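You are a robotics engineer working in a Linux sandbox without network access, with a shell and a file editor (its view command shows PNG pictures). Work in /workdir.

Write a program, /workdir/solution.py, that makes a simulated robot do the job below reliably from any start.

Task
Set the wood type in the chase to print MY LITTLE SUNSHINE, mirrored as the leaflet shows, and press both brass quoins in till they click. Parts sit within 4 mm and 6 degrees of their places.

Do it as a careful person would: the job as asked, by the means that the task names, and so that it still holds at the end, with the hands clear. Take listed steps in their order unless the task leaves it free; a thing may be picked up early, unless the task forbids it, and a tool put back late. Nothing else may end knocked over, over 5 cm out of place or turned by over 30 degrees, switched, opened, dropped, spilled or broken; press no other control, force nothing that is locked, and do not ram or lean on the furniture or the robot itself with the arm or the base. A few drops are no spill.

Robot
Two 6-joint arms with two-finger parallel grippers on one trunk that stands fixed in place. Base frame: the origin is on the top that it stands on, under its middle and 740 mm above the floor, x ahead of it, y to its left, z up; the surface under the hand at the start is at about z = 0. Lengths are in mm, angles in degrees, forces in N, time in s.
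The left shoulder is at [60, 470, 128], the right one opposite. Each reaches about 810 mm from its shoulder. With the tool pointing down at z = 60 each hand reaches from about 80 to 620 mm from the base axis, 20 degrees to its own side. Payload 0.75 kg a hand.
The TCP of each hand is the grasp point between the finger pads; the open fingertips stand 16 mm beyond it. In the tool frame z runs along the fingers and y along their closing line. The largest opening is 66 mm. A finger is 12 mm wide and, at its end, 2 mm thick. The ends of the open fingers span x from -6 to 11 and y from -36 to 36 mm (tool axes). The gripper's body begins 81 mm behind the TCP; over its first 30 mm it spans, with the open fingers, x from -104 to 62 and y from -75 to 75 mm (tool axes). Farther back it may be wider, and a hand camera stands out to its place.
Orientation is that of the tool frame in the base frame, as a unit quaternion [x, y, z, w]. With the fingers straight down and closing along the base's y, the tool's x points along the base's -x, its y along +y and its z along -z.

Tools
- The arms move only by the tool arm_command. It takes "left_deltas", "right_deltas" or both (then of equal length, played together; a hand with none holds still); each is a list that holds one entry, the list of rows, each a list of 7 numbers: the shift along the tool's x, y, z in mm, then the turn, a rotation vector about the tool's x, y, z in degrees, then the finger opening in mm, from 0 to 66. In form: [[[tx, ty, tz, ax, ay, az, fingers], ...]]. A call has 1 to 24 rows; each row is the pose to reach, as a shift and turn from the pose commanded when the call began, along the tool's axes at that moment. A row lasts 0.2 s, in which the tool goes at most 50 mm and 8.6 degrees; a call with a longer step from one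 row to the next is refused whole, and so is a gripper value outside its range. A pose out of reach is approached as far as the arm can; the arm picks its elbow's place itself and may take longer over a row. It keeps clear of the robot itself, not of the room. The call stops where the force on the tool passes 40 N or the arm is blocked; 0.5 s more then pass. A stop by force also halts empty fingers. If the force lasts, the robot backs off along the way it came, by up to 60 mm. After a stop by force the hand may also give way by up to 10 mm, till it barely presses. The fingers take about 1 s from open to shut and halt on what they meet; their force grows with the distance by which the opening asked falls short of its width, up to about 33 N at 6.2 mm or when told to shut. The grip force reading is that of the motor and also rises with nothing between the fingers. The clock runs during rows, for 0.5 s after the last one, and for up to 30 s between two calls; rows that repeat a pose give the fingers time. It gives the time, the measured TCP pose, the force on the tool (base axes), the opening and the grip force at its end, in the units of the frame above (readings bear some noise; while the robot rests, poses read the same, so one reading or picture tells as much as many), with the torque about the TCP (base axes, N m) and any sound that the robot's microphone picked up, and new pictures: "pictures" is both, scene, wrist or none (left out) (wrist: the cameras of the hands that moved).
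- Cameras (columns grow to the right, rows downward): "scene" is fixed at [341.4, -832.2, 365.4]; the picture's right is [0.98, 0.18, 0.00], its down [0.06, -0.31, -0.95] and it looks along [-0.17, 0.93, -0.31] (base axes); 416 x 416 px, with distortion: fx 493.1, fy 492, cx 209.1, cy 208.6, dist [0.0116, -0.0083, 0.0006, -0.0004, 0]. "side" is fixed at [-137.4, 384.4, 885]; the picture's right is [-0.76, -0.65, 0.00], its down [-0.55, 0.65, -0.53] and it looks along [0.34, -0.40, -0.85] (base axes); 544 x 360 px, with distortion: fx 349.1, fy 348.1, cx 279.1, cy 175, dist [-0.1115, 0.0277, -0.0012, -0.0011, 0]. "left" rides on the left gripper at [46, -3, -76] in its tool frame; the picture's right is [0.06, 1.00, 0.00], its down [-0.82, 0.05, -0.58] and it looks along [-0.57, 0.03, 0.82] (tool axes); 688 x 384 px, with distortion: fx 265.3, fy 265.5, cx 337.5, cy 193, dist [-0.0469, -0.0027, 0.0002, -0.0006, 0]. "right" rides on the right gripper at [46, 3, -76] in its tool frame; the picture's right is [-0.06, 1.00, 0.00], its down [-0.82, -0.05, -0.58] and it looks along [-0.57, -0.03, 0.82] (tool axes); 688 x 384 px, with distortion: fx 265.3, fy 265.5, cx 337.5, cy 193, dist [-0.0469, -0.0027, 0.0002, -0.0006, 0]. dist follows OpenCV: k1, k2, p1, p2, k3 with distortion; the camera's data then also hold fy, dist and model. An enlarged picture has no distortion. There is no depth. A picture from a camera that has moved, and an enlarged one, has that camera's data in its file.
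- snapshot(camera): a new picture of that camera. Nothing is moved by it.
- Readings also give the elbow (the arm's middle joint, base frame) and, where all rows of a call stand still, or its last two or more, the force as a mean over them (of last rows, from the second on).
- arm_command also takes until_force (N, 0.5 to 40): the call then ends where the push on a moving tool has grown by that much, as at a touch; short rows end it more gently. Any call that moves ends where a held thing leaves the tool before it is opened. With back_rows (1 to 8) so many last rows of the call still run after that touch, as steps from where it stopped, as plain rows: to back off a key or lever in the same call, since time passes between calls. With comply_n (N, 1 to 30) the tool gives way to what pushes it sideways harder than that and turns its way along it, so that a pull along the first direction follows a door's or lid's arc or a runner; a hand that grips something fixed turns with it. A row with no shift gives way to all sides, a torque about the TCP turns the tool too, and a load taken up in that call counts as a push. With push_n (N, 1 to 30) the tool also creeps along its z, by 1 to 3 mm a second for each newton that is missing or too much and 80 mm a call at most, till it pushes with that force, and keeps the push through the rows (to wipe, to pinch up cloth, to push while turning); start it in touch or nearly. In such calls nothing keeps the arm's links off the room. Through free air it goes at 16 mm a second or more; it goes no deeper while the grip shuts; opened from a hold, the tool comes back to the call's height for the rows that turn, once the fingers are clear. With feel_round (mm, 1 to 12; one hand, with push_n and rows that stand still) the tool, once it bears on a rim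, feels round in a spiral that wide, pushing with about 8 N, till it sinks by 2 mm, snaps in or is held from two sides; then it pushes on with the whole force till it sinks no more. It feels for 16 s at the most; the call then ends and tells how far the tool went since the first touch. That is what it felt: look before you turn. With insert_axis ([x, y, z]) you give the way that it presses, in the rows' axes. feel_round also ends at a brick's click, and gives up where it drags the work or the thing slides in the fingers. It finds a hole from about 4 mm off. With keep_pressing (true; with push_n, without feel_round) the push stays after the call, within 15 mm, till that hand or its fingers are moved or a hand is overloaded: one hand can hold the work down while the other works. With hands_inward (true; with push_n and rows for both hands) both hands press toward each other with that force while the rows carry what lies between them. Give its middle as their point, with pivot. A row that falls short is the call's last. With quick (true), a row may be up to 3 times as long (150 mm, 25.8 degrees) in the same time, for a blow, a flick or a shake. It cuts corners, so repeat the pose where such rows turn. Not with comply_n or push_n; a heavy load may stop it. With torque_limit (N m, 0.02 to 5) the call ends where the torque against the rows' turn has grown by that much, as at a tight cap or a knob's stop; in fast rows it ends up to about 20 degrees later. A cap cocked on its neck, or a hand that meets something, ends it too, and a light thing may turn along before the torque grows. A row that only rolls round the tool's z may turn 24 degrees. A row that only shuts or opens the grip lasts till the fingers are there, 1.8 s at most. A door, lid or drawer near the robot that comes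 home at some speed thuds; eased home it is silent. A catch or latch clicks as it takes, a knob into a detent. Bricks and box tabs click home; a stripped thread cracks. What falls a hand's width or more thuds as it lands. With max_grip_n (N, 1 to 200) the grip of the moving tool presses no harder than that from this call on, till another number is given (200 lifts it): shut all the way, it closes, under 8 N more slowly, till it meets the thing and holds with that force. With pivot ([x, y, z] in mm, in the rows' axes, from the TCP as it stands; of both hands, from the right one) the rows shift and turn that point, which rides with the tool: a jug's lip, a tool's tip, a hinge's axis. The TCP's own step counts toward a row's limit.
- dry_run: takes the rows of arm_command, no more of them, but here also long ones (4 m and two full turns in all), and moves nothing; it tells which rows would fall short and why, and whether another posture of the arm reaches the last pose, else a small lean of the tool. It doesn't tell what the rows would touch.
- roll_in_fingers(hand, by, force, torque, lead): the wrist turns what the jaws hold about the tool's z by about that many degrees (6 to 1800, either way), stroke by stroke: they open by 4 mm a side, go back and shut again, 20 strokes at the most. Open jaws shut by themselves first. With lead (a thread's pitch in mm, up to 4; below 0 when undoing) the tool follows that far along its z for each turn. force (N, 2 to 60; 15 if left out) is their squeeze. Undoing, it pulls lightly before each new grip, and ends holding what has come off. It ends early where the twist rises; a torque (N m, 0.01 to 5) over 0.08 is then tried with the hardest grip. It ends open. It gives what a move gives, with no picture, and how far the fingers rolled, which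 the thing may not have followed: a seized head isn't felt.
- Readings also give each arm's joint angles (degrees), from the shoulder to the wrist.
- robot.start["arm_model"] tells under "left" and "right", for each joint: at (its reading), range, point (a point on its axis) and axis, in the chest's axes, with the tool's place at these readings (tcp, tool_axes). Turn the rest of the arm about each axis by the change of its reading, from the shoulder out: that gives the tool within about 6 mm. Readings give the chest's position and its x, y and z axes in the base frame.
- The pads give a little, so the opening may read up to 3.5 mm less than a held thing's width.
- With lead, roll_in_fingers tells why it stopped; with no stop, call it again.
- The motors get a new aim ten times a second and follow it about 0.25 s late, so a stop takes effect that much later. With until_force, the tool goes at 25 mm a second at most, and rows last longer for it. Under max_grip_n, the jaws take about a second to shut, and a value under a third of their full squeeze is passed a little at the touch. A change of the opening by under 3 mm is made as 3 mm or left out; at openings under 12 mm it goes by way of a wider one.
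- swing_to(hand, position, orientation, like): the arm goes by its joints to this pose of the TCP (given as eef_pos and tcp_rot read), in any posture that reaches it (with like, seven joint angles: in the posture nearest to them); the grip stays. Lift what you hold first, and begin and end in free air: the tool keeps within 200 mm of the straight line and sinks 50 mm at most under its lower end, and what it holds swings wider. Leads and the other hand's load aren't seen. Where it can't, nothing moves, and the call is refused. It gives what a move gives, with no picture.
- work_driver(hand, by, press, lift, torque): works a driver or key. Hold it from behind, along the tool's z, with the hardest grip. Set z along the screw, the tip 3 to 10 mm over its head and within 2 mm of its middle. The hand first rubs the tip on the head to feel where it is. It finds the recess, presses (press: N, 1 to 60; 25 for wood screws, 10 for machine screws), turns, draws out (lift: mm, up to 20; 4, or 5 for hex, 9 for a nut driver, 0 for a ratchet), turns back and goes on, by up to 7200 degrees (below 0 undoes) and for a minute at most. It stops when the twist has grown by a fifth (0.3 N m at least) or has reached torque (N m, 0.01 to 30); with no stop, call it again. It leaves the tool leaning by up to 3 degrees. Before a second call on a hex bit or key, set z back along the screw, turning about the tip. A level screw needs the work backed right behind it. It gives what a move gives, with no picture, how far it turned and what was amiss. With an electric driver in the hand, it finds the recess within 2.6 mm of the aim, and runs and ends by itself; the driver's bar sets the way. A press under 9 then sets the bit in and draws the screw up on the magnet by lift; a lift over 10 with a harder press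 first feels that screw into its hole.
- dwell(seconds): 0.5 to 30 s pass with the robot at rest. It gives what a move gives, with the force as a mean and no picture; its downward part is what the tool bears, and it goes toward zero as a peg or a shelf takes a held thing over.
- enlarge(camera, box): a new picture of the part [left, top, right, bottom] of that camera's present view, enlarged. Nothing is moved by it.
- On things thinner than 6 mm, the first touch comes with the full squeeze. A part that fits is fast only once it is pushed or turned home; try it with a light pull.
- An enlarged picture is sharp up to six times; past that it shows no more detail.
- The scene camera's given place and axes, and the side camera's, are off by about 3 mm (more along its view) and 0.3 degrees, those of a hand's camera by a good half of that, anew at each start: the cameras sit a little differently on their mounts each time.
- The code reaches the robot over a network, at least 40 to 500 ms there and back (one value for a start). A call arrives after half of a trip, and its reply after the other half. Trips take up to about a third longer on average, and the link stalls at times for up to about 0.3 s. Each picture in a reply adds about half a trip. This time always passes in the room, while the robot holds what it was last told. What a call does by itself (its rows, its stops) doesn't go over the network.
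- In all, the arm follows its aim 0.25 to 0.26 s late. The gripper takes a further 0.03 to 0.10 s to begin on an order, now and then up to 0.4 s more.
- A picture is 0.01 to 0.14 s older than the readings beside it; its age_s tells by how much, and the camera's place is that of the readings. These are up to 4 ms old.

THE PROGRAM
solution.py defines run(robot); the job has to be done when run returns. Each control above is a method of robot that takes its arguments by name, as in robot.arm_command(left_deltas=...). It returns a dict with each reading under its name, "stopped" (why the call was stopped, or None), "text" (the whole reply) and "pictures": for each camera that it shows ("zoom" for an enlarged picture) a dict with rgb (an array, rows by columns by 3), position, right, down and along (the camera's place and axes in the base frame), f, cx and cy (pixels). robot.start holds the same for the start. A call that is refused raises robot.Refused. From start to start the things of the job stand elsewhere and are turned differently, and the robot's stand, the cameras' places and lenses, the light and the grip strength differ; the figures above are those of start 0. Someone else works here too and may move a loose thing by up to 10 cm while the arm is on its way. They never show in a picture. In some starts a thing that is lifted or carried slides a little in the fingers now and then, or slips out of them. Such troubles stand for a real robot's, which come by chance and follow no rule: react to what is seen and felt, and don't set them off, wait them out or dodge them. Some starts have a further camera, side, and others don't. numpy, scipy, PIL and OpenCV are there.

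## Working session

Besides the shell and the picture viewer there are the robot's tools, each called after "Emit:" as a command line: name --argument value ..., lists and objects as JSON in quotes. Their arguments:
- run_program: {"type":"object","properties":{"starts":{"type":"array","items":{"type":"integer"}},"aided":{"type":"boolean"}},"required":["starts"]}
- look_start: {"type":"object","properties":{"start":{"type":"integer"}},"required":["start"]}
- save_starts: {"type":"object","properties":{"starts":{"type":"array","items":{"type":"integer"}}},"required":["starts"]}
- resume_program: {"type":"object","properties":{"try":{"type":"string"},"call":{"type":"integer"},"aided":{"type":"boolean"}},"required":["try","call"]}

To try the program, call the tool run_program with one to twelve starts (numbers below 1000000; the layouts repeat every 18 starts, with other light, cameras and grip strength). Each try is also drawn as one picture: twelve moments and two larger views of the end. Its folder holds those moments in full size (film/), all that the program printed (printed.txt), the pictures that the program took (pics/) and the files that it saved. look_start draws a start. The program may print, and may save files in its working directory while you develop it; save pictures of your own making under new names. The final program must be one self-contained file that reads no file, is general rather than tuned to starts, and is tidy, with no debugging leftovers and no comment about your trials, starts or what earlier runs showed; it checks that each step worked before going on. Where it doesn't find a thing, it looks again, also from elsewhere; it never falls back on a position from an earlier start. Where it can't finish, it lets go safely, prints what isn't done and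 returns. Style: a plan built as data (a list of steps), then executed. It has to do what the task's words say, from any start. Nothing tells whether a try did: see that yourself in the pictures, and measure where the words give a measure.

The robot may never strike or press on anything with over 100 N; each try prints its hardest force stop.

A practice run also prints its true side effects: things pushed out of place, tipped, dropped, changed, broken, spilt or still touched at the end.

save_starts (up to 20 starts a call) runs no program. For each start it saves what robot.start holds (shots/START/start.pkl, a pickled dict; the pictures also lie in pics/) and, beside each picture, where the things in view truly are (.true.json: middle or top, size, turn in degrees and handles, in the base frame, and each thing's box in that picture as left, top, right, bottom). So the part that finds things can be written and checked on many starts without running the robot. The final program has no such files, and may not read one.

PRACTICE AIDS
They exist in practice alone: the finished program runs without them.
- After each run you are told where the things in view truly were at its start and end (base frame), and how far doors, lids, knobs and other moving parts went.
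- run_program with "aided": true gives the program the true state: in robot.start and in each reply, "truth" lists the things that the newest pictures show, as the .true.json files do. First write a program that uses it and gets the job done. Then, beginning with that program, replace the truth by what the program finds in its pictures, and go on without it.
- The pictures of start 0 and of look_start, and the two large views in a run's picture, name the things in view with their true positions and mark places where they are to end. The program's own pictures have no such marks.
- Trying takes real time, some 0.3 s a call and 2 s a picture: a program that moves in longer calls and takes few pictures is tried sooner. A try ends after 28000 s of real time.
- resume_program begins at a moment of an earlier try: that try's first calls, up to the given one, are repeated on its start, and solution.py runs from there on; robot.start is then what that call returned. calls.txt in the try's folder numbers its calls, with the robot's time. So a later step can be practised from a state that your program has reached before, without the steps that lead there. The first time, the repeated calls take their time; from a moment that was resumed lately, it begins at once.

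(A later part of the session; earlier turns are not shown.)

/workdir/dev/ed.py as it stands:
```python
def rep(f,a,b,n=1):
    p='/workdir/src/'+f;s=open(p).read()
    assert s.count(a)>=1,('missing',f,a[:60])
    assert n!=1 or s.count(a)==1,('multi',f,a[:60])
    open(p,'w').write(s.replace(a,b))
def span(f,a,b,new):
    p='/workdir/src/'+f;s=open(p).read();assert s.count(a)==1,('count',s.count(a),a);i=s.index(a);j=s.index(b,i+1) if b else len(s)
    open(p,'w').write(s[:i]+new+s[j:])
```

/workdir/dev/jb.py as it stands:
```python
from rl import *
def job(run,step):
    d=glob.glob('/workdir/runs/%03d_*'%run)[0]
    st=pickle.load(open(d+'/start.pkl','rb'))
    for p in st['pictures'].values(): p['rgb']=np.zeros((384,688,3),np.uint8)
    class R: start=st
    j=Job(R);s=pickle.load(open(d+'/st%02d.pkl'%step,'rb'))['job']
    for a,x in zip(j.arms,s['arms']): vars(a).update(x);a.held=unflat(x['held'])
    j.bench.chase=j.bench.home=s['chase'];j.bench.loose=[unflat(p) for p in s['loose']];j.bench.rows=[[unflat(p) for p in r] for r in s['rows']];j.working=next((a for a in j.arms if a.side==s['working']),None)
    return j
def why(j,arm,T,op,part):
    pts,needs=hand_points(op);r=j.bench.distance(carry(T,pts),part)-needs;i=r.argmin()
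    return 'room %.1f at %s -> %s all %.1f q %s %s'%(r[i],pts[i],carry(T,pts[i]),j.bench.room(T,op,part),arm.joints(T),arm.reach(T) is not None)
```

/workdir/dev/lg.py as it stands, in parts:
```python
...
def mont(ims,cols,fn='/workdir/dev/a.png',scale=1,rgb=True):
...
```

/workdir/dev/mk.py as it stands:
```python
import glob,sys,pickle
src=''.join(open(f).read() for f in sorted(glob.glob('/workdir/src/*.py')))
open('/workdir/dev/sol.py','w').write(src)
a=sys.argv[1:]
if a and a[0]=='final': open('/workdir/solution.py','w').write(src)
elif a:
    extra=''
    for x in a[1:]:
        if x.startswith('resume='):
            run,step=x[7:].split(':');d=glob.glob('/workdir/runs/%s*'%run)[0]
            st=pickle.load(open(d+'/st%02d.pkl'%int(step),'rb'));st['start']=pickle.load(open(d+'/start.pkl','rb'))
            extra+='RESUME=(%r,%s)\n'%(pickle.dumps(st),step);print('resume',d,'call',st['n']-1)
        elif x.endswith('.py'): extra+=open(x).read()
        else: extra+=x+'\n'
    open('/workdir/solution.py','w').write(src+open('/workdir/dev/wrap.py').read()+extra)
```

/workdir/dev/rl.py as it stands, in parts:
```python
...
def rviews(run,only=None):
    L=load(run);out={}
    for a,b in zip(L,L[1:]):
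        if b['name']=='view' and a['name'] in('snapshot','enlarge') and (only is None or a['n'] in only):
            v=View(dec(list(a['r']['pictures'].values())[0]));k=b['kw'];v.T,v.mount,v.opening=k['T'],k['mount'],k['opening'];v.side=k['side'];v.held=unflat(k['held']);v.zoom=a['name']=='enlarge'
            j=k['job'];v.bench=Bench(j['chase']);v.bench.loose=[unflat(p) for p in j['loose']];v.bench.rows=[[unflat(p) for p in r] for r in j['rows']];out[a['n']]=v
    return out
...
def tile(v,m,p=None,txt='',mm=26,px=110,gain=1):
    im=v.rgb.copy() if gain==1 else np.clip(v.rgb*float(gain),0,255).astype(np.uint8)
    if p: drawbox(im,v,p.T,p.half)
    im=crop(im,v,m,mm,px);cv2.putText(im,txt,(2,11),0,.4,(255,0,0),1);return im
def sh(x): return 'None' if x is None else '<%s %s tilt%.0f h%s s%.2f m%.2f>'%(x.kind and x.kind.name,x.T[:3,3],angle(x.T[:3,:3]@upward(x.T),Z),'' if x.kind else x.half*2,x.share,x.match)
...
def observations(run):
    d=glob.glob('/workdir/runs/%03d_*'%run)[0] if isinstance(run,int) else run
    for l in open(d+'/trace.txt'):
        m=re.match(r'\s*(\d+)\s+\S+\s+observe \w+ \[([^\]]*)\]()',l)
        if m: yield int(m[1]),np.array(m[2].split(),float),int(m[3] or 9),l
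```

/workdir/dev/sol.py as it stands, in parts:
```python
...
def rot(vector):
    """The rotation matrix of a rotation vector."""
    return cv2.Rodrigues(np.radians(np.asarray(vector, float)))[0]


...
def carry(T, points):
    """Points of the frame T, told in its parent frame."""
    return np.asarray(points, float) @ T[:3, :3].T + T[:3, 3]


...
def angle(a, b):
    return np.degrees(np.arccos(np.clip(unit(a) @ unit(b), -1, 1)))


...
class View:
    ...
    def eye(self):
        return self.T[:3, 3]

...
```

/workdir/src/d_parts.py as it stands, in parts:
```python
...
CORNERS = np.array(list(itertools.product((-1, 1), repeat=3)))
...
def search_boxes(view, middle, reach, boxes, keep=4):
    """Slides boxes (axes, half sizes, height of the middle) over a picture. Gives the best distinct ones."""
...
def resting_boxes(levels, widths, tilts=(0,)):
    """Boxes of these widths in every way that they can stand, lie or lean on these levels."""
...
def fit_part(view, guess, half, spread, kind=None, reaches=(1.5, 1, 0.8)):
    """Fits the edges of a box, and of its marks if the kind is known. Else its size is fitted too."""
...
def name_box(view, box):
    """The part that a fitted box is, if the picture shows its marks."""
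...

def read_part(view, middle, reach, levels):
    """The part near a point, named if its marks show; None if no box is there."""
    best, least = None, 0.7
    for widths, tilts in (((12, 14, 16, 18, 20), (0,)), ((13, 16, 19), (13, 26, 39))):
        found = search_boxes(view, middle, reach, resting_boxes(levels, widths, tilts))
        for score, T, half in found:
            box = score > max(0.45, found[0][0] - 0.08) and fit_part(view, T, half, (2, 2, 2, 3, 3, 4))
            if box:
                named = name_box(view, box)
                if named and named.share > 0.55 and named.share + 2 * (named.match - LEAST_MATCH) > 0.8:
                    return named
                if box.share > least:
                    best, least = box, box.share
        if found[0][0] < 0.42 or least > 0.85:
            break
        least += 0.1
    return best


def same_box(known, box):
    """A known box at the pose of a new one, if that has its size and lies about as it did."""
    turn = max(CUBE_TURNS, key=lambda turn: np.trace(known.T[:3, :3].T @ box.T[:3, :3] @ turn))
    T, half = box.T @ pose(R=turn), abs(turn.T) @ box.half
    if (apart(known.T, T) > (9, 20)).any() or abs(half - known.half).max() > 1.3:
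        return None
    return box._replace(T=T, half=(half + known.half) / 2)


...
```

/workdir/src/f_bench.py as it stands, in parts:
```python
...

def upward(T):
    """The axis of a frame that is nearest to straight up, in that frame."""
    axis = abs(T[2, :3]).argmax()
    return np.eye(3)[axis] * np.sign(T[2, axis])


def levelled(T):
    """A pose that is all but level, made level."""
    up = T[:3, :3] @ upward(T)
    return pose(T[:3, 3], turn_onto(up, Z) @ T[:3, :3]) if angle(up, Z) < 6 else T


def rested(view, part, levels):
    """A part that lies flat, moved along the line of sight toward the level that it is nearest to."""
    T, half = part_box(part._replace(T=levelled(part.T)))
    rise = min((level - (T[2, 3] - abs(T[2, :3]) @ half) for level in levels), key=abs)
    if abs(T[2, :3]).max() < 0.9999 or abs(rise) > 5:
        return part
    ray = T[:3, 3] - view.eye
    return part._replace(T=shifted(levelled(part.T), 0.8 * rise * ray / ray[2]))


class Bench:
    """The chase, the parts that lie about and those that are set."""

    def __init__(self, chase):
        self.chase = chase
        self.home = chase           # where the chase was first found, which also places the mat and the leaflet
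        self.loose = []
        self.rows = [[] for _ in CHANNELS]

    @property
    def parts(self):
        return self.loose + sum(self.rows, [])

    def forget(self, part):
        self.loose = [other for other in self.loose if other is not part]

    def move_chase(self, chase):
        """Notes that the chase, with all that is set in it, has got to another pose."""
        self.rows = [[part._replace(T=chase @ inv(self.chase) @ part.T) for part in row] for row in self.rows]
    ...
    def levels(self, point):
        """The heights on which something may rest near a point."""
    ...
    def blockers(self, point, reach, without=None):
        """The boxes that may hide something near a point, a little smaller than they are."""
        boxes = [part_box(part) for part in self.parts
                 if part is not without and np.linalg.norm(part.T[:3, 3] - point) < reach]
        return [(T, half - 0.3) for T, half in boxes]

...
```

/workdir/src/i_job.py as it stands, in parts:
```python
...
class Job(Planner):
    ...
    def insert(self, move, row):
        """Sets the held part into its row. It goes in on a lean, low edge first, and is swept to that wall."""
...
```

View /workdir/dev/a.png

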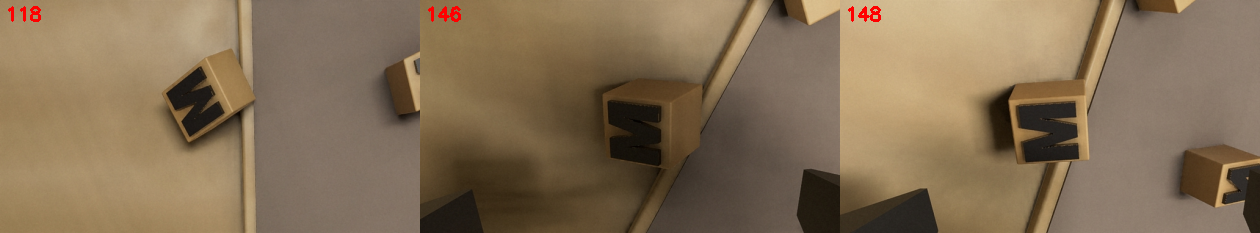

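```bash
cd /workdir; sed -n 1,214p src/d_parts.py; cat dev/q7.py
```

```text
# ======================================================================================
# Parts: boxes with dark marks on one face. A part's frame has its origin in the middle of
# the body, x along its width, y toward the top of the letter and z out of the face.
# ======================================================================================

TONE_WEIGHTS = np.array([1, 2.5, 1.5], np.float32)
EDGE_ALONG = np.repeat(np.eye(3), 4, 0)
EDGE_FACES = np.array([[s * np.roll(e, 1), t * np.roll(e, 2)]
                       for e in np.eye(3) for s in (-1, 1) for t in (-1, 1)])
CUBE_TURNS = Rotation.create_group("O").as_matrix().round()
CORNERS = np.array(list(itertools.product((-1, 1), repeat=3)))

# How marks show on a material: the mix of colours and of tones in which they are darker than the bare
# face, over how many mm reflections change its brightness, and how far its edges are rounded off.
Finish = namedtuple("Finish", "colours tones sheen bevel")
WOOD = Finish(np.float32([1, 0, -0.7]), np.float32([0.5, 1.5, 1.5]), None, 0.14)
BRASS = Finish(np.float32([0, 1, 0]), np.float32([1, 0, 0]), 1.2, 0.28)
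LEAST_MATCH = 0.8


class Kind:
    """The shape of one kind of part."""

    def __init__(self, name, width, height, relief, marks):
        self.name, self.relief = name, relief
        self.finish = BRASS if name == "quoin" else WOOD
        self.half = np.array([width, PART_LENGTH, height]) / 2
        self.marks = [np.array([corner.split(",") for corner in ring.split()], float) / 10
                      for ring in marks.split(";") if ring]

    def template(self, eye=Z):
        """The face at two pixels per mm, bright where it looks bare from the eye (in the part's frame)."""
        wide, long = np.int32(2 * self.half[:2] - (2 if self.relief else 5))
        image = np.full(((2 * long + 1) * 4, (2 * wide + 1) * 4), 255, np.uint8)
        middle = (np.array(image.shape[::-1]) - 1) / 2
        for height in np.linspace(0, self.relief, 4):
            shift = -height * eye[:2] / eye[2]
            cv2.fillPoly(image, [np.int32(np.round((ring + shift) * 8 + middle)) for ring in self.marks], 0)
        image = cv2.resize(image, None, fx=0.25, fy=0.25, interpolation=cv2.INTER_AREA).astype(np.float32)
        return cv2.GaussianBlur(image, (0, 0), 0.7)

    @cached_property
    def symmetric(self):
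        """Whether half a turn leaves it looking the same."""
        return abs(self.template() - self.template()[::-1, ::-1]).mean() < 10

    @cached_property
    def mark_outline(self):
        """Points on the foot of the marks' edges, with tangents and outward directions."""
        rows = []
        for ring in self.marks:
            for a, b in zip(ring, np.roll(ring, -1, 0)):
                length = np.linalg.norm(b - a)
                along, count = np.r_[(b - a) / length, 0], int(length / 2.2)
                for t in (np.arange(count) + 0.5) / max(count, 1):
                    point = np.r_[a + t * (b - a), self.half[2]]
                    rows.append((point, along, np.cross(along, Z)))
        return [np.array(column) for column in zip(*rows)]


KINDS = {name: Kind(name, *shape) for name, shape in SHAPES.items()}

# What a picture shows of a part. Kind is None where no marks were read. Share tells how much of the
# box's outline was found, match how well the marks agree.
Part = namedtuple("Part", "kind T half share match")


def facing(half, eye):
    """How squarely the two faces beside each edge of a box look at the eye (in the box's frame)."""
    reach = np.einsum("efj,...j->...ef", EDGE_FACES, eye) - np.einsum("efj,...j->...ef", abs(EDGE_FACES), half)
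    return reach / np.linalg.norm(eye, axis=-1)[..., None, None]


def edge_maps(view, middle, size, directions=24):
    """For each direction, how surely an edge runs that way: maps around a point, two pixels per mm."""
    step = view.scale(middle) / 2
    offsets = np.arange(-size, size + 1) * step
    pixels = view.project(middle) + np.stack(np.meshgrid(offsets, offsets), -1)
    tones = sample(cv2.GaussianBlur(view.tones, (0, 0), 0.55 * step), pixels) * TONE_WEIGHTS
    gx, gy = cv2.Sobel(tones, -1, 1, 0, scale=1 / 8), cv2.Sobel(tones, -1, 0, 1, scale=1 / 8)
    rays = np.dstack([(pixels - view.centre) / view.f, np.ones(pixels.shape[:2])])
    inside = view.shows(carry(view.T, rays * (carry(inv(view.T), middle)[2] + 12)), 0)
    u, v = np.meshgrid(np.arange(-6, 7), np.arange(-6, 7))

    def stroke(c, s, length, beside=0.0):
        kernel = np.exp(-0.5 * ((u * c + v * s) / length) ** 2 - 2 * (v * c - u * s - beside) ** 2)
        return (kernel / kernel.sum()).astype(np.float32)

    maps = []
    for turn in np.arange(directions, dtype=np.float32) * np.pi / directions:
        c, s = np.cos(turn), np.sin(turn)
        across = np.linalg.norm(cv2.filter2D(gy * c - gx * s, -1, stroke(c, s, 3)), axis=2)
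        along = cv2.filter2D(np.linalg.norm(gx * c + gy * s, axis=2), -1, stroke(c, s, 3))
        flanks = cv2.filter2D(across, -1, (stroke(c, s, 0.6, -2.2) + stroke(c, s, 0.6, 2.2)) / 2)
        ridge = np.maximum(across - flanks, 0) ** 2
        sure = ridge / (ridge + (0.003 + 0.7 * along) ** 2) * inside
        maps.append(cv2.GaussianBlur(np.maximum(sure, 0.8 * cv2.dilate(sure, None)), (0, 0), 0.5))
    return (np.array(maps) * 255).astype(np.uint8), step


def search_boxes(view, middle, reach, boxes, keep=4):
    """Slides boxes (axes, half sizes, height of the middle) over a picture. Gives the best distinct ones."""
    axes, halves, heights = (np.array(column, float) for column in zip(*boxes))
    slack, size = int(2 * reach), int(2 * reach) + 52
    maps, step = edge_maps(view, middle, size)
    windows = sliding_window_view(maps, (2 * slack + 1,) * 2, axis=(1, 2))
    pixel, ray = view.project(middle), middle - view.eye
    places = view.eye + ray * ((heights - view.eye[2]) / ray[2])[:, None]
    faces = facing(halves, np.einsum("nij,ni->nj", axes, view.eye - places))
    centres, along = EDGE_FACES.sum(1) * (halves[:, None] - WOOD.bevel), EDGE_ALONG * halves[:, None]
    ends = np.einsum("nij,nekj->neki", axes, np.stack([centres - along, centres + along], 2))
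    ends = (view.project(places[:, None, None] + ends) - pixel) / step + size - slack
    run = ends[:, :, 1] - ends[:, :, 0]
    plain = np.where(faces.min(-1) > 0, np.minimum(faces.min(-1) / 0.1, 1), faces.max(-1) > 0)
    weights = (np.linalg.norm(run, axis=-1) * plain).astype(np.float32)
    weights /= 765 * (weights.sum(1, keepdims=True) + 50)
    way = np.round(np.arctan2(run[..., 1], run[..., 0]) / np.pi * len(maps)).astype(int) % len(maps)
    spots = np.round(ends[:, :, :1] + run[:, :, None] * [[0.2], [0.5], [0.8]]).astype(int).clip(0, 104)
    best, where = np.zeros(len(axes)), np.zeros(len(axes), int)
    for first in range(0, len(axes), 60):
        some = slice(first, first + 60)
        sure = windows[way[some, :, None], spots[some, ..., 1], spots[some, ..., 0]].sum(2, dtype=np.uint16)
        scores = (weights[some, None] @ sure.reshape(len(sure), 12, -1).astype(np.float32))[:, 0]
        best[some], where[some] = scores.max(1), scores.argmax(1)
    found = []
    for i in np.argsort(-best)[:150]:
        shift = (np.array(divmod(where[i], 2 * slack + 1))[::-1] - slack) * step
        T = pose(view.on_level(pixel + shift, heights[i]), axes[i])
        corners = view.project(carry(T, CORNERS * halves[i])) / (2 * step)
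        if all(np.linalg.norm(corners[:, None] - other, axis=-1).min(1).max() > 2.5 for *_, other in found):
            found.append((best[i], T, halves[i], corners))
            if len(found) == keep:
                break
    return [box[:3] for box in found]


def resting_boxes(levels, widths, tilts=(0,)):
    """Boxes of these widths in every way that they can stand, lie or lean on these levels."""
    boxes = []
    for tilt in tilts:
        for lean in range(0, 360, 30) if tilt else [0]:
            for yaw in range(0, 180, 6 if tilt else 4):
                R = rot(rot(Z * lean) @ X * tilt) @ rot(Z * yaw)
                for width in widths:
                    for half in ([width / 2, 11, 10.6], [10.5, 11, width / 2]):
                        boxes += [(R, half, level + abs(R[2]) @ half) for level in levels]
    return boxes


def box_outline(half, eye):
    """Points on the edges of a box that stand out as seen from the eye, in half sizes."""
    rows = []
    for along, faces, seen in zip(EDGE_ALONG, EDGE_FACES, facing(half, eye)):
        if seen.max() > 0 and not 0 < seen.min() < 0.1:
            for t in np.linspace(-1, 1, 9) * (1 - 1.5 / (along @ half)):
                rows.append((faces.sum(0) + along * t, along, faces.sum(0)))
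    return [np.array(column) for column in zip(*rows)]


def fit_part(view, guess, half, spread, kind=None, reaches=(1.5, 1, 0.8)):
    """Fits the edges of a box, and of its marks if the kind is known. Else its size is fitted too."""
    x, finish = np.zeros(9), kind.finish if kind else WOOD
    spread = np.r_[spread, [1e-3 if kind else 1.0] * 3]
    for reach in reaches:
        T = guess @ screw(x)
        eye, R = carry(inv(T), view.eye), T[:3, :3]
        points, tangents, outward = box_outline(half + x[6:], eye)
        bevel, marks = finish.bevel * outward, np.zeros(len(points), bool)
        if kind and kind.marks and unit(eye - Z * half[2])[2] > 0.3:
            more = kind.mark_outline
            on_top = (more[2] @ eye < 0)[:, None] * Z * kind.relief
            points, tangents, outward, bevel, marks = (np.concatenate(pair) for pair in zip(
                (points, tangents, outward, bevel, marks),
                ((more[0] + on_top) / half, more[1], more[2], 0 * more[2], np.ones(len(more[0]), bool))))
        seen = view.shows(carry(T, points * half), 0.004)
        if seen.sum() < 20:
            return None
        points, bevel, marks = points[seen], bevel[seen], marks[seen]

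        def placed(x):
            return carry(guess @ screw(x), points * (half + x[6:]) - bevel)

        def strength(change):
            return np.where(marks[:, None], change @ finish.tones, np.linalg.norm(change * TONE_WEIGHTS, axis=-1))

        found, across, score = find_edges(view, placed(x), tangents[seen] @ R.T, outward[seen] @ R.T, reach, strength)
        scale = view.scale(T[:3, 3])

        def misfit(x):
            return ((view.project(placed(x)) - found) * across).sum(1)

        x, _ = adjust(misfit, x, spread, np.clip(score / 0.015, 0, 1) ** 2, max(0.2 * reach * scale, 0.4))
    good = (np.abs(misfit(x)) < max(0.8, 0.25 * scale)) & (score > 0.008)
    T = guess @ screw(x)
    match = match_face(view, T, kind, 1)[0] if kind else 0.0
    return Part(kind, T, half + x[6:], good[~marks].sum() / max((~marks).sum(), 25), match)


def best_fit(view, guesses, part, spread):
    """The best of the fits of such a part that begin at these poses, or None."""
    fits = [fit_part(view, T, part.half, spread, part.kind) for T in guesses]
    return max(filter(None, fits), key=lambda fit: fit.share + 2 * fit.match, default=None)


def match_face(view, T, kind, slack):
    """How well the picture shows a kind's marks at the pose T, shifted by up to slack half mm; and the shift."""
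    face = carry(T, Z * kind.half[2])
    eye = unit(view.eye - face) @ T[:3, :3]
    if not kind.marks or eye[2] < 0.3:
        return 0.0, np.zeros(3)
    template = kind.template(eye)
    xs, ys = (np.arange(-(n // 2) - slack, n // 2 + slack + 1) / 2 for n in template.shape[::-1])
from rl import *
import sys,re
for run in sys.argv[1:]:
    d=glob.glob('/workdir/runs/%s*'%run)[0]
    obs={n:(p,l) for n,p,r,l in observations(d)}
    same=0
    for n,v in rviews(d,set(obs)).items():
        p,l=obs[n];b=v.bench
        v.blockers=[box for box in b.blockers(p,60) if np.linalg.norm(box[0][:3,3]-p)>14]
        part=read_part(v,p,14,b.levels(p));was=re.search(r'-> \(<?(\w+)',l)[1];m=re.search(r'm([\d.]+)> V',l)
        now=part.kind.name if part and part.kind else 'None'
        if (now!=was and not(m and float(m[1])<.5)) or now=='quoin': print(run,n,sh(part),'| was',l.split('->')[1][:70].strip())
        else: same+=1
    print(run,'same',same)
```

```bash
cd /workdir; python - <<'E'
import sys;sys.path.insert(0,'dev')
from ed import *
span('d_parts.py','def read_part(view','def same_box','''def upward(T):
    """The axis of a frame that is nearest to straight up, in that frame."""
    axis = abs(T[2, :3]).argmax()
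    return np.eye(3)[axis] * np.sign(T[2, axis])


def leans(T):
    return angle(T[:3, :3] @ upward(T), Z) > 6


def merit(part):
    """How well a named part explains a picture. One that leans has to do so a little better."""
    return part.share + 2 * part.match - 0.1 * leans(part.T)


def search_leans(view, part, levels):
    """A named part fitted anew, leaning in all ways about the middle of its face."""
    face, R, guesses = carry(part.T, Z * part.half[2]), part.T[:3, :3], []
    for x, y in itertools.product(range(-30, 31, 5), repeat=2):
        axes = R @ rot(np.array([x, y, 0.0]))
        guesses += [(axes, part.half, level + abs(axes[2]) @ part.half) for level in levels]
    found = search_boxes(view, face - R @ Z * part.half[2], 8, guesses, 5)
    fits = [fit_part(view, T, part.half, (1, 1, 1, 3, 3, 3), part.kind) for _, T, _ in found]
    return max(filter(None, [part] + fits), key=merit)


def read_part(view, middle, reach, levels):
    """The part near a point, named if its marks show; None if no box is there."""
    best, least, doubtful = None, 0.7, []
    for widths, tilts in (((12, 14, 16, 18, 20), (0,)), ((13, 16, 19), (13, 26, 39))):
        found = search_boxes(view, middle, reach, resting_boxes(levels, widths, tilts))
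        for score, T, half in found:
            box = score > max(0.45, found[0][0] - 0.08) and fit_part(view, T, half, (2, 2, 2, 3, 3, 4))
            if box:
                named = name_box(view, box)
                if named and named.share > 0.75 and merit(named) > 2.65 and not leans(named.T):
                    return named
                if named and named.share > 0.55 and named.share + 2 * named.match > 2.4:
                    doubtful.append(named)
                if box.share > least:
                    best, least = box, box.share
        if found[0][0] < 0.42 or (least > 0.85 and not doubtful):
            break
        least += 0.1
    doubtful = {part.kind: part for part in sorted(doubtful, key=merit)}
    return max((search_leans(view, part, levels) for part in doubtful.values()), key=merit, default=best)


''')
span('f_bench.py','def upward(T):','def levelled','')
E
python dev/mk.py; cat > dev/q8.py <<'E'
from rl import *
import sys,re
d=glob.glob('/workdir/runs/%s*'%sys.argv[1])[0];ns=list(map(int,sys.argv[2:]))
obs={n:(p,l) for n,p,r,l in observations(d)};ims=[]
for n,v in rviews(d,set(ns)).items():
    p,l=obs[n];b=v.bench
    v.blockers=[box for box in b.blockers(p,60) if np.linalg.norm(box[0][:3,3]-p)>14]
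    t=time.time();part=read_part(v,p,10,b.levels(p));t=time.time()-t
    print(n,sh(part),part and 'up%s low %.1f'%(np.degrees(part.T[:2,:3]@upward(part.T)),carry(part.T,CORNERS*part.half)[:,2].min()),'%.1fs'%t,'| was',l.split('->')[1][:50].strip())
    ims.append(tile(v,p,part,str(n),px=210))
mont(ims,6)
E
cd dev; python q8.py 016_start28 118 146 148 603 611 613 615 617 640 645 647 649 651 653 655; python q8.py 016_start35 83 93 65 127 119
```

```text
118 <None [ 333.5 -350.5   13.1] tilt40 h[18.7 23.4 16. ] s0.87 m0.00> up[ 15.6 -33.4] low -0.8 1.2s | was (<M [ 336.3 -356.3   11.1] tilt0 yaw-61 h s0.67 m
146 <M [ 333.3 -350.9   14.7] tilt30 h s0.84 m0.95> up[ 13.8 -25.5] low -0.3 1.6s | was (<M [ 333.3 -350.9   14.6] tilt31 yaw-63 h s0.81
148 <M [ 333.4 -351.5   15.1] tilt29 h s0.86 m0.97> up[ 12.9 -25. ] low 0.3 1.4s | was (<N [ 335.4 -352.2   15.3] tilt25 yaw-64 h s0.80
603 None None 0.2s | was (<M [ 333.3 -350.2   15.3] tilt30 yaw-62 h s0.79
611 <M [ 333.5 -351.5   15.1] tilt30 h s0.86 m0.96> up[ 13.  -25.2] low 0.3 1.7s | was (<M [ 336.7 -350.5   12.8] tilt24 yaw-65 h s0.74
613 <M [ 333.4 -351.2   14.9] tilt30 h s0.90 m0.96> up[ 13.2 -25.7] low 0.1 1.3s | was (<M [ 333.7 -350.7   14.1] tilt31 yaw-63 h s0.84
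615 <M [ 333.4 -351.5   15.3] tilt30 h s0.84 m0.97> up[ 13.2 -25.5] low 0.5 1.4s | was (<M [ 335.7 -350.5   14.9] tilt30 yaw-64 h s0.78
617 None None 0.2s | was (None V)
640 <M [ 333.7 -350.1   15.5] tilt29 h s1.00 m0.97> up[ 12.7 -24.9] low 0.7 1.4s | was (<M [ 333.7 -350.    15.6] tilt29 yaw-63 h s1.00
645 <M [ 333.7 -351.5   14.9] tilt30 h s0.95 m0.97> up[ 12.9 -25.6] low 0.1 1.3s | was (<M [ 335.6 -354.    10.5] tilt11 yaw-63 h s0.67
647 <M [ 333.3 -350.8   14.1] tilt31 h s0.84 m0.97> up[ 14.1 -25.7] low -0.8 1.6s | was (<M [ 341.7 -348.8    5.5] tilt27 yaw-64 h s0.67
649 <M [ 332.6 -351.7   15.6] tilt29 h s0.80 m0.91> up[ 12.5 -24.7] low 0.9 1.4s | was (<M [ 332.6 -351.7   15.5] tilt29 yaw-63 h s0.78
651 <M [ 333.5 -351.3   15. ] tilt30 h s0.84 m0.97> up[ 13.  -25.2] low 0.2 1.5s | was (<M [ 336.9 -350.7   12.8] tilt24 yaw-65 h s0.67
653 <M [ 333.3 -351.1   14.5] tilt30 h s0.91 m0.95> up[ 13.5 -25.7] low -0.3 1.3s | was (<M [ 333.5 -350.8   13.9] tilt31 yaw-63 h s0.83
655 <M [ 333.7 -351.6   15.1] tilt29 h s0.83 m0.97> up[ 12.9 -25. ] low 0.3 1.4s | was (<M [ 333.7 -351.7   15.2] tilt29 yaw-63 h s0.81
65 <U [121.9 238.9  19.4] tilt1 h s0.86 m0.99> up[1.2 0.1] low 8.4 0.3s | was (<U [120.7 239.   18.1] tilt0 yaw119 h s0.90 m0.9
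83 <N [ 106.7 -172.8   15.2] tilt19 h s0.97 m0.98> up[-18.5   0.1] low 0.6 1.6s | was (<N [ 103.2 -176.2   11.2] tilt9 yaw43 h s0.59 m0
93 None None 1.0s | was (<None [ 413.  -319.8   18.7] tilt35 yaw91 h[20.3
119 <L [326.  364.5   5.4] tilt1 h s0.77 m0.97> up[-0.5 -1.2] low -1.9 0.3s | was (<L [326.  366.    6.7] tilt90 yaw144 h s0.77 m0.
127 <M [  91.6 -317.1   11.2] tilt1 h s0.63 m0.93> up[ 1.1 -0.4] low 1.4 1.6s | was (<M [  92.9 -317.9    9.8] tilt90 yaw-89 h s0.60
```

```bash
cd /workdir; ls; wc -l src/*; cat dev/mk.py; cat dev/k5.py
```

```text
dev
pics
runs
shots
solution.py
src
start0
    48 src/0_head.py
   156 src/a_geometry.py
   144 src/b_view.py
   146 src/c_chase.py
   328 src/d_parts.py
   216 src/e_arm.py
   153 src/f_bench.py
   290 src/g_look.py
   145 src/h_job.py
   430 src/i_job.py
  2056 total
import glob,sys,pickle
src=''.join(open(f).read() for f in sorted(glob.glob('/workdir/src/*.py')))
open('/workdir/dev/sol.py','w').write(src)
a=sys.argv[1:]
if a and a[0]=='final': open('/workdir/solution.py','w').write(src)
elif a:
    extra=''
    for x in a[1:]:
        if x.startswith('resume='):
            run,step=x[7:].split(':');d=glob.glob('/workdir/runs/%s*'%run)[0]
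            st=pickle.load(open(d+'/st%02d.pkl'%int(step),'rb'));st['start']=pickle.load(open(d+'/start.pkl','rb'))
            extra+='RESUME=(%r,%s)\n'%(pickle.dumps(st),step);print('resume',d,'call',st['n']-1)
        elif x.endswith('.py'): extra+=open(x).read()
        else: extra+=x+'\n'
    open('/workdir/solution.py','w').write(src+open('/workdir/dev/wrap.py').read()+extra)
from jb import *
import json,sys
CH={1:(150,0),13:(150,0),0:(200,0),17:(200,0),2:(300,-50),4:(300,-50)}
def layout(s):
    P={}
    for f in glob.glob('/workdir/shots/%d/pics/*.true.json'%s):
        for t in json.load(open(f))['things']: P[tuple(t['centre'])]=t
    return list(P.values())
def mkpart(t,flip=0):
    w=t['name'].split();name={'blank':'blank','brass':'quoin'}.get(w[0]) or ('heart' if 'heart' in t['name'] else 'quoin' if 'quoin' in t['name'] else w[1].upper())
    k=KINDS[name];R=rot(Z*t['yaw'])
    if t['tilt']>45:
        h=t['foot_top_z'][1]-t['foot_top_z'][0]
        R=R@rot(Y*90*(1-2*flip)) if abs(h-2*k.half[0])<abs(h-22) else R@rot(X*90*(1-2*flip))
        z=t['foot_top_z'][0]+abs(R[2])@k.half
    else: z=t['foot_top_z'][0]+k.half[2]
    return Part(k,pose((*t['centre'][:2],z),R),k.half,1,1)
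if __name__=='__main__':
  for s in map(int,sys.argv[1:]):
    class R: start=pickle.load(open('../shots/%d/start.pkl'%s,'rb'))
    j=Job(R);j.bench=Bench(pose((*CH.get(s,(250,0)),18)));out=[];t0=time.time()
    for a in j.arms: a.q=a.joints(j.rest_pose(a))
    ts=[t for t in layout(s) if 'block' in t['name'] or 'quoin' in t['name']];j.bench.loose=[mkpart(t,s%2) for t in ts]
    for row,name in [(r,n) for r,ns in enumerate(ROWS) for n in ns]:
        slot=j.bench.chase@j.next_slot(row);ps=[p for p in j.bench.loose if p.kind.name==name];seq=''
        if ps:
            part=min(ps,key=lambda p:np.linalg.norm(p.T[:3,3]-slot[:3,3])-500*p.T[2,2]);p0=part.T[:3,3]
            for i in range(6):
                m=j.next_move(part,slot)
                if m is None: seq+='!FAIL%s'%part.T[:3,3];j.bench.forget(part);break
                j.bench.forget(part);j.working=m.arm
                if m.site is None: seq+=m.arm.side[0];break
                seq+='f' if upward(m.site)@upward(part.T)<.5 else 's';part=part._replace(T=m.site);j.bench.loose.append(part)
        j.bench.rows[row].append(Part(KINDS[name],slot,KINDS[name].half,1,1))
        out.append(name+':'+(seq or '-'))
    print(s,len(ts),' '.join(out),'%.0fs'%(time.time()-t0),flush=True)
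```

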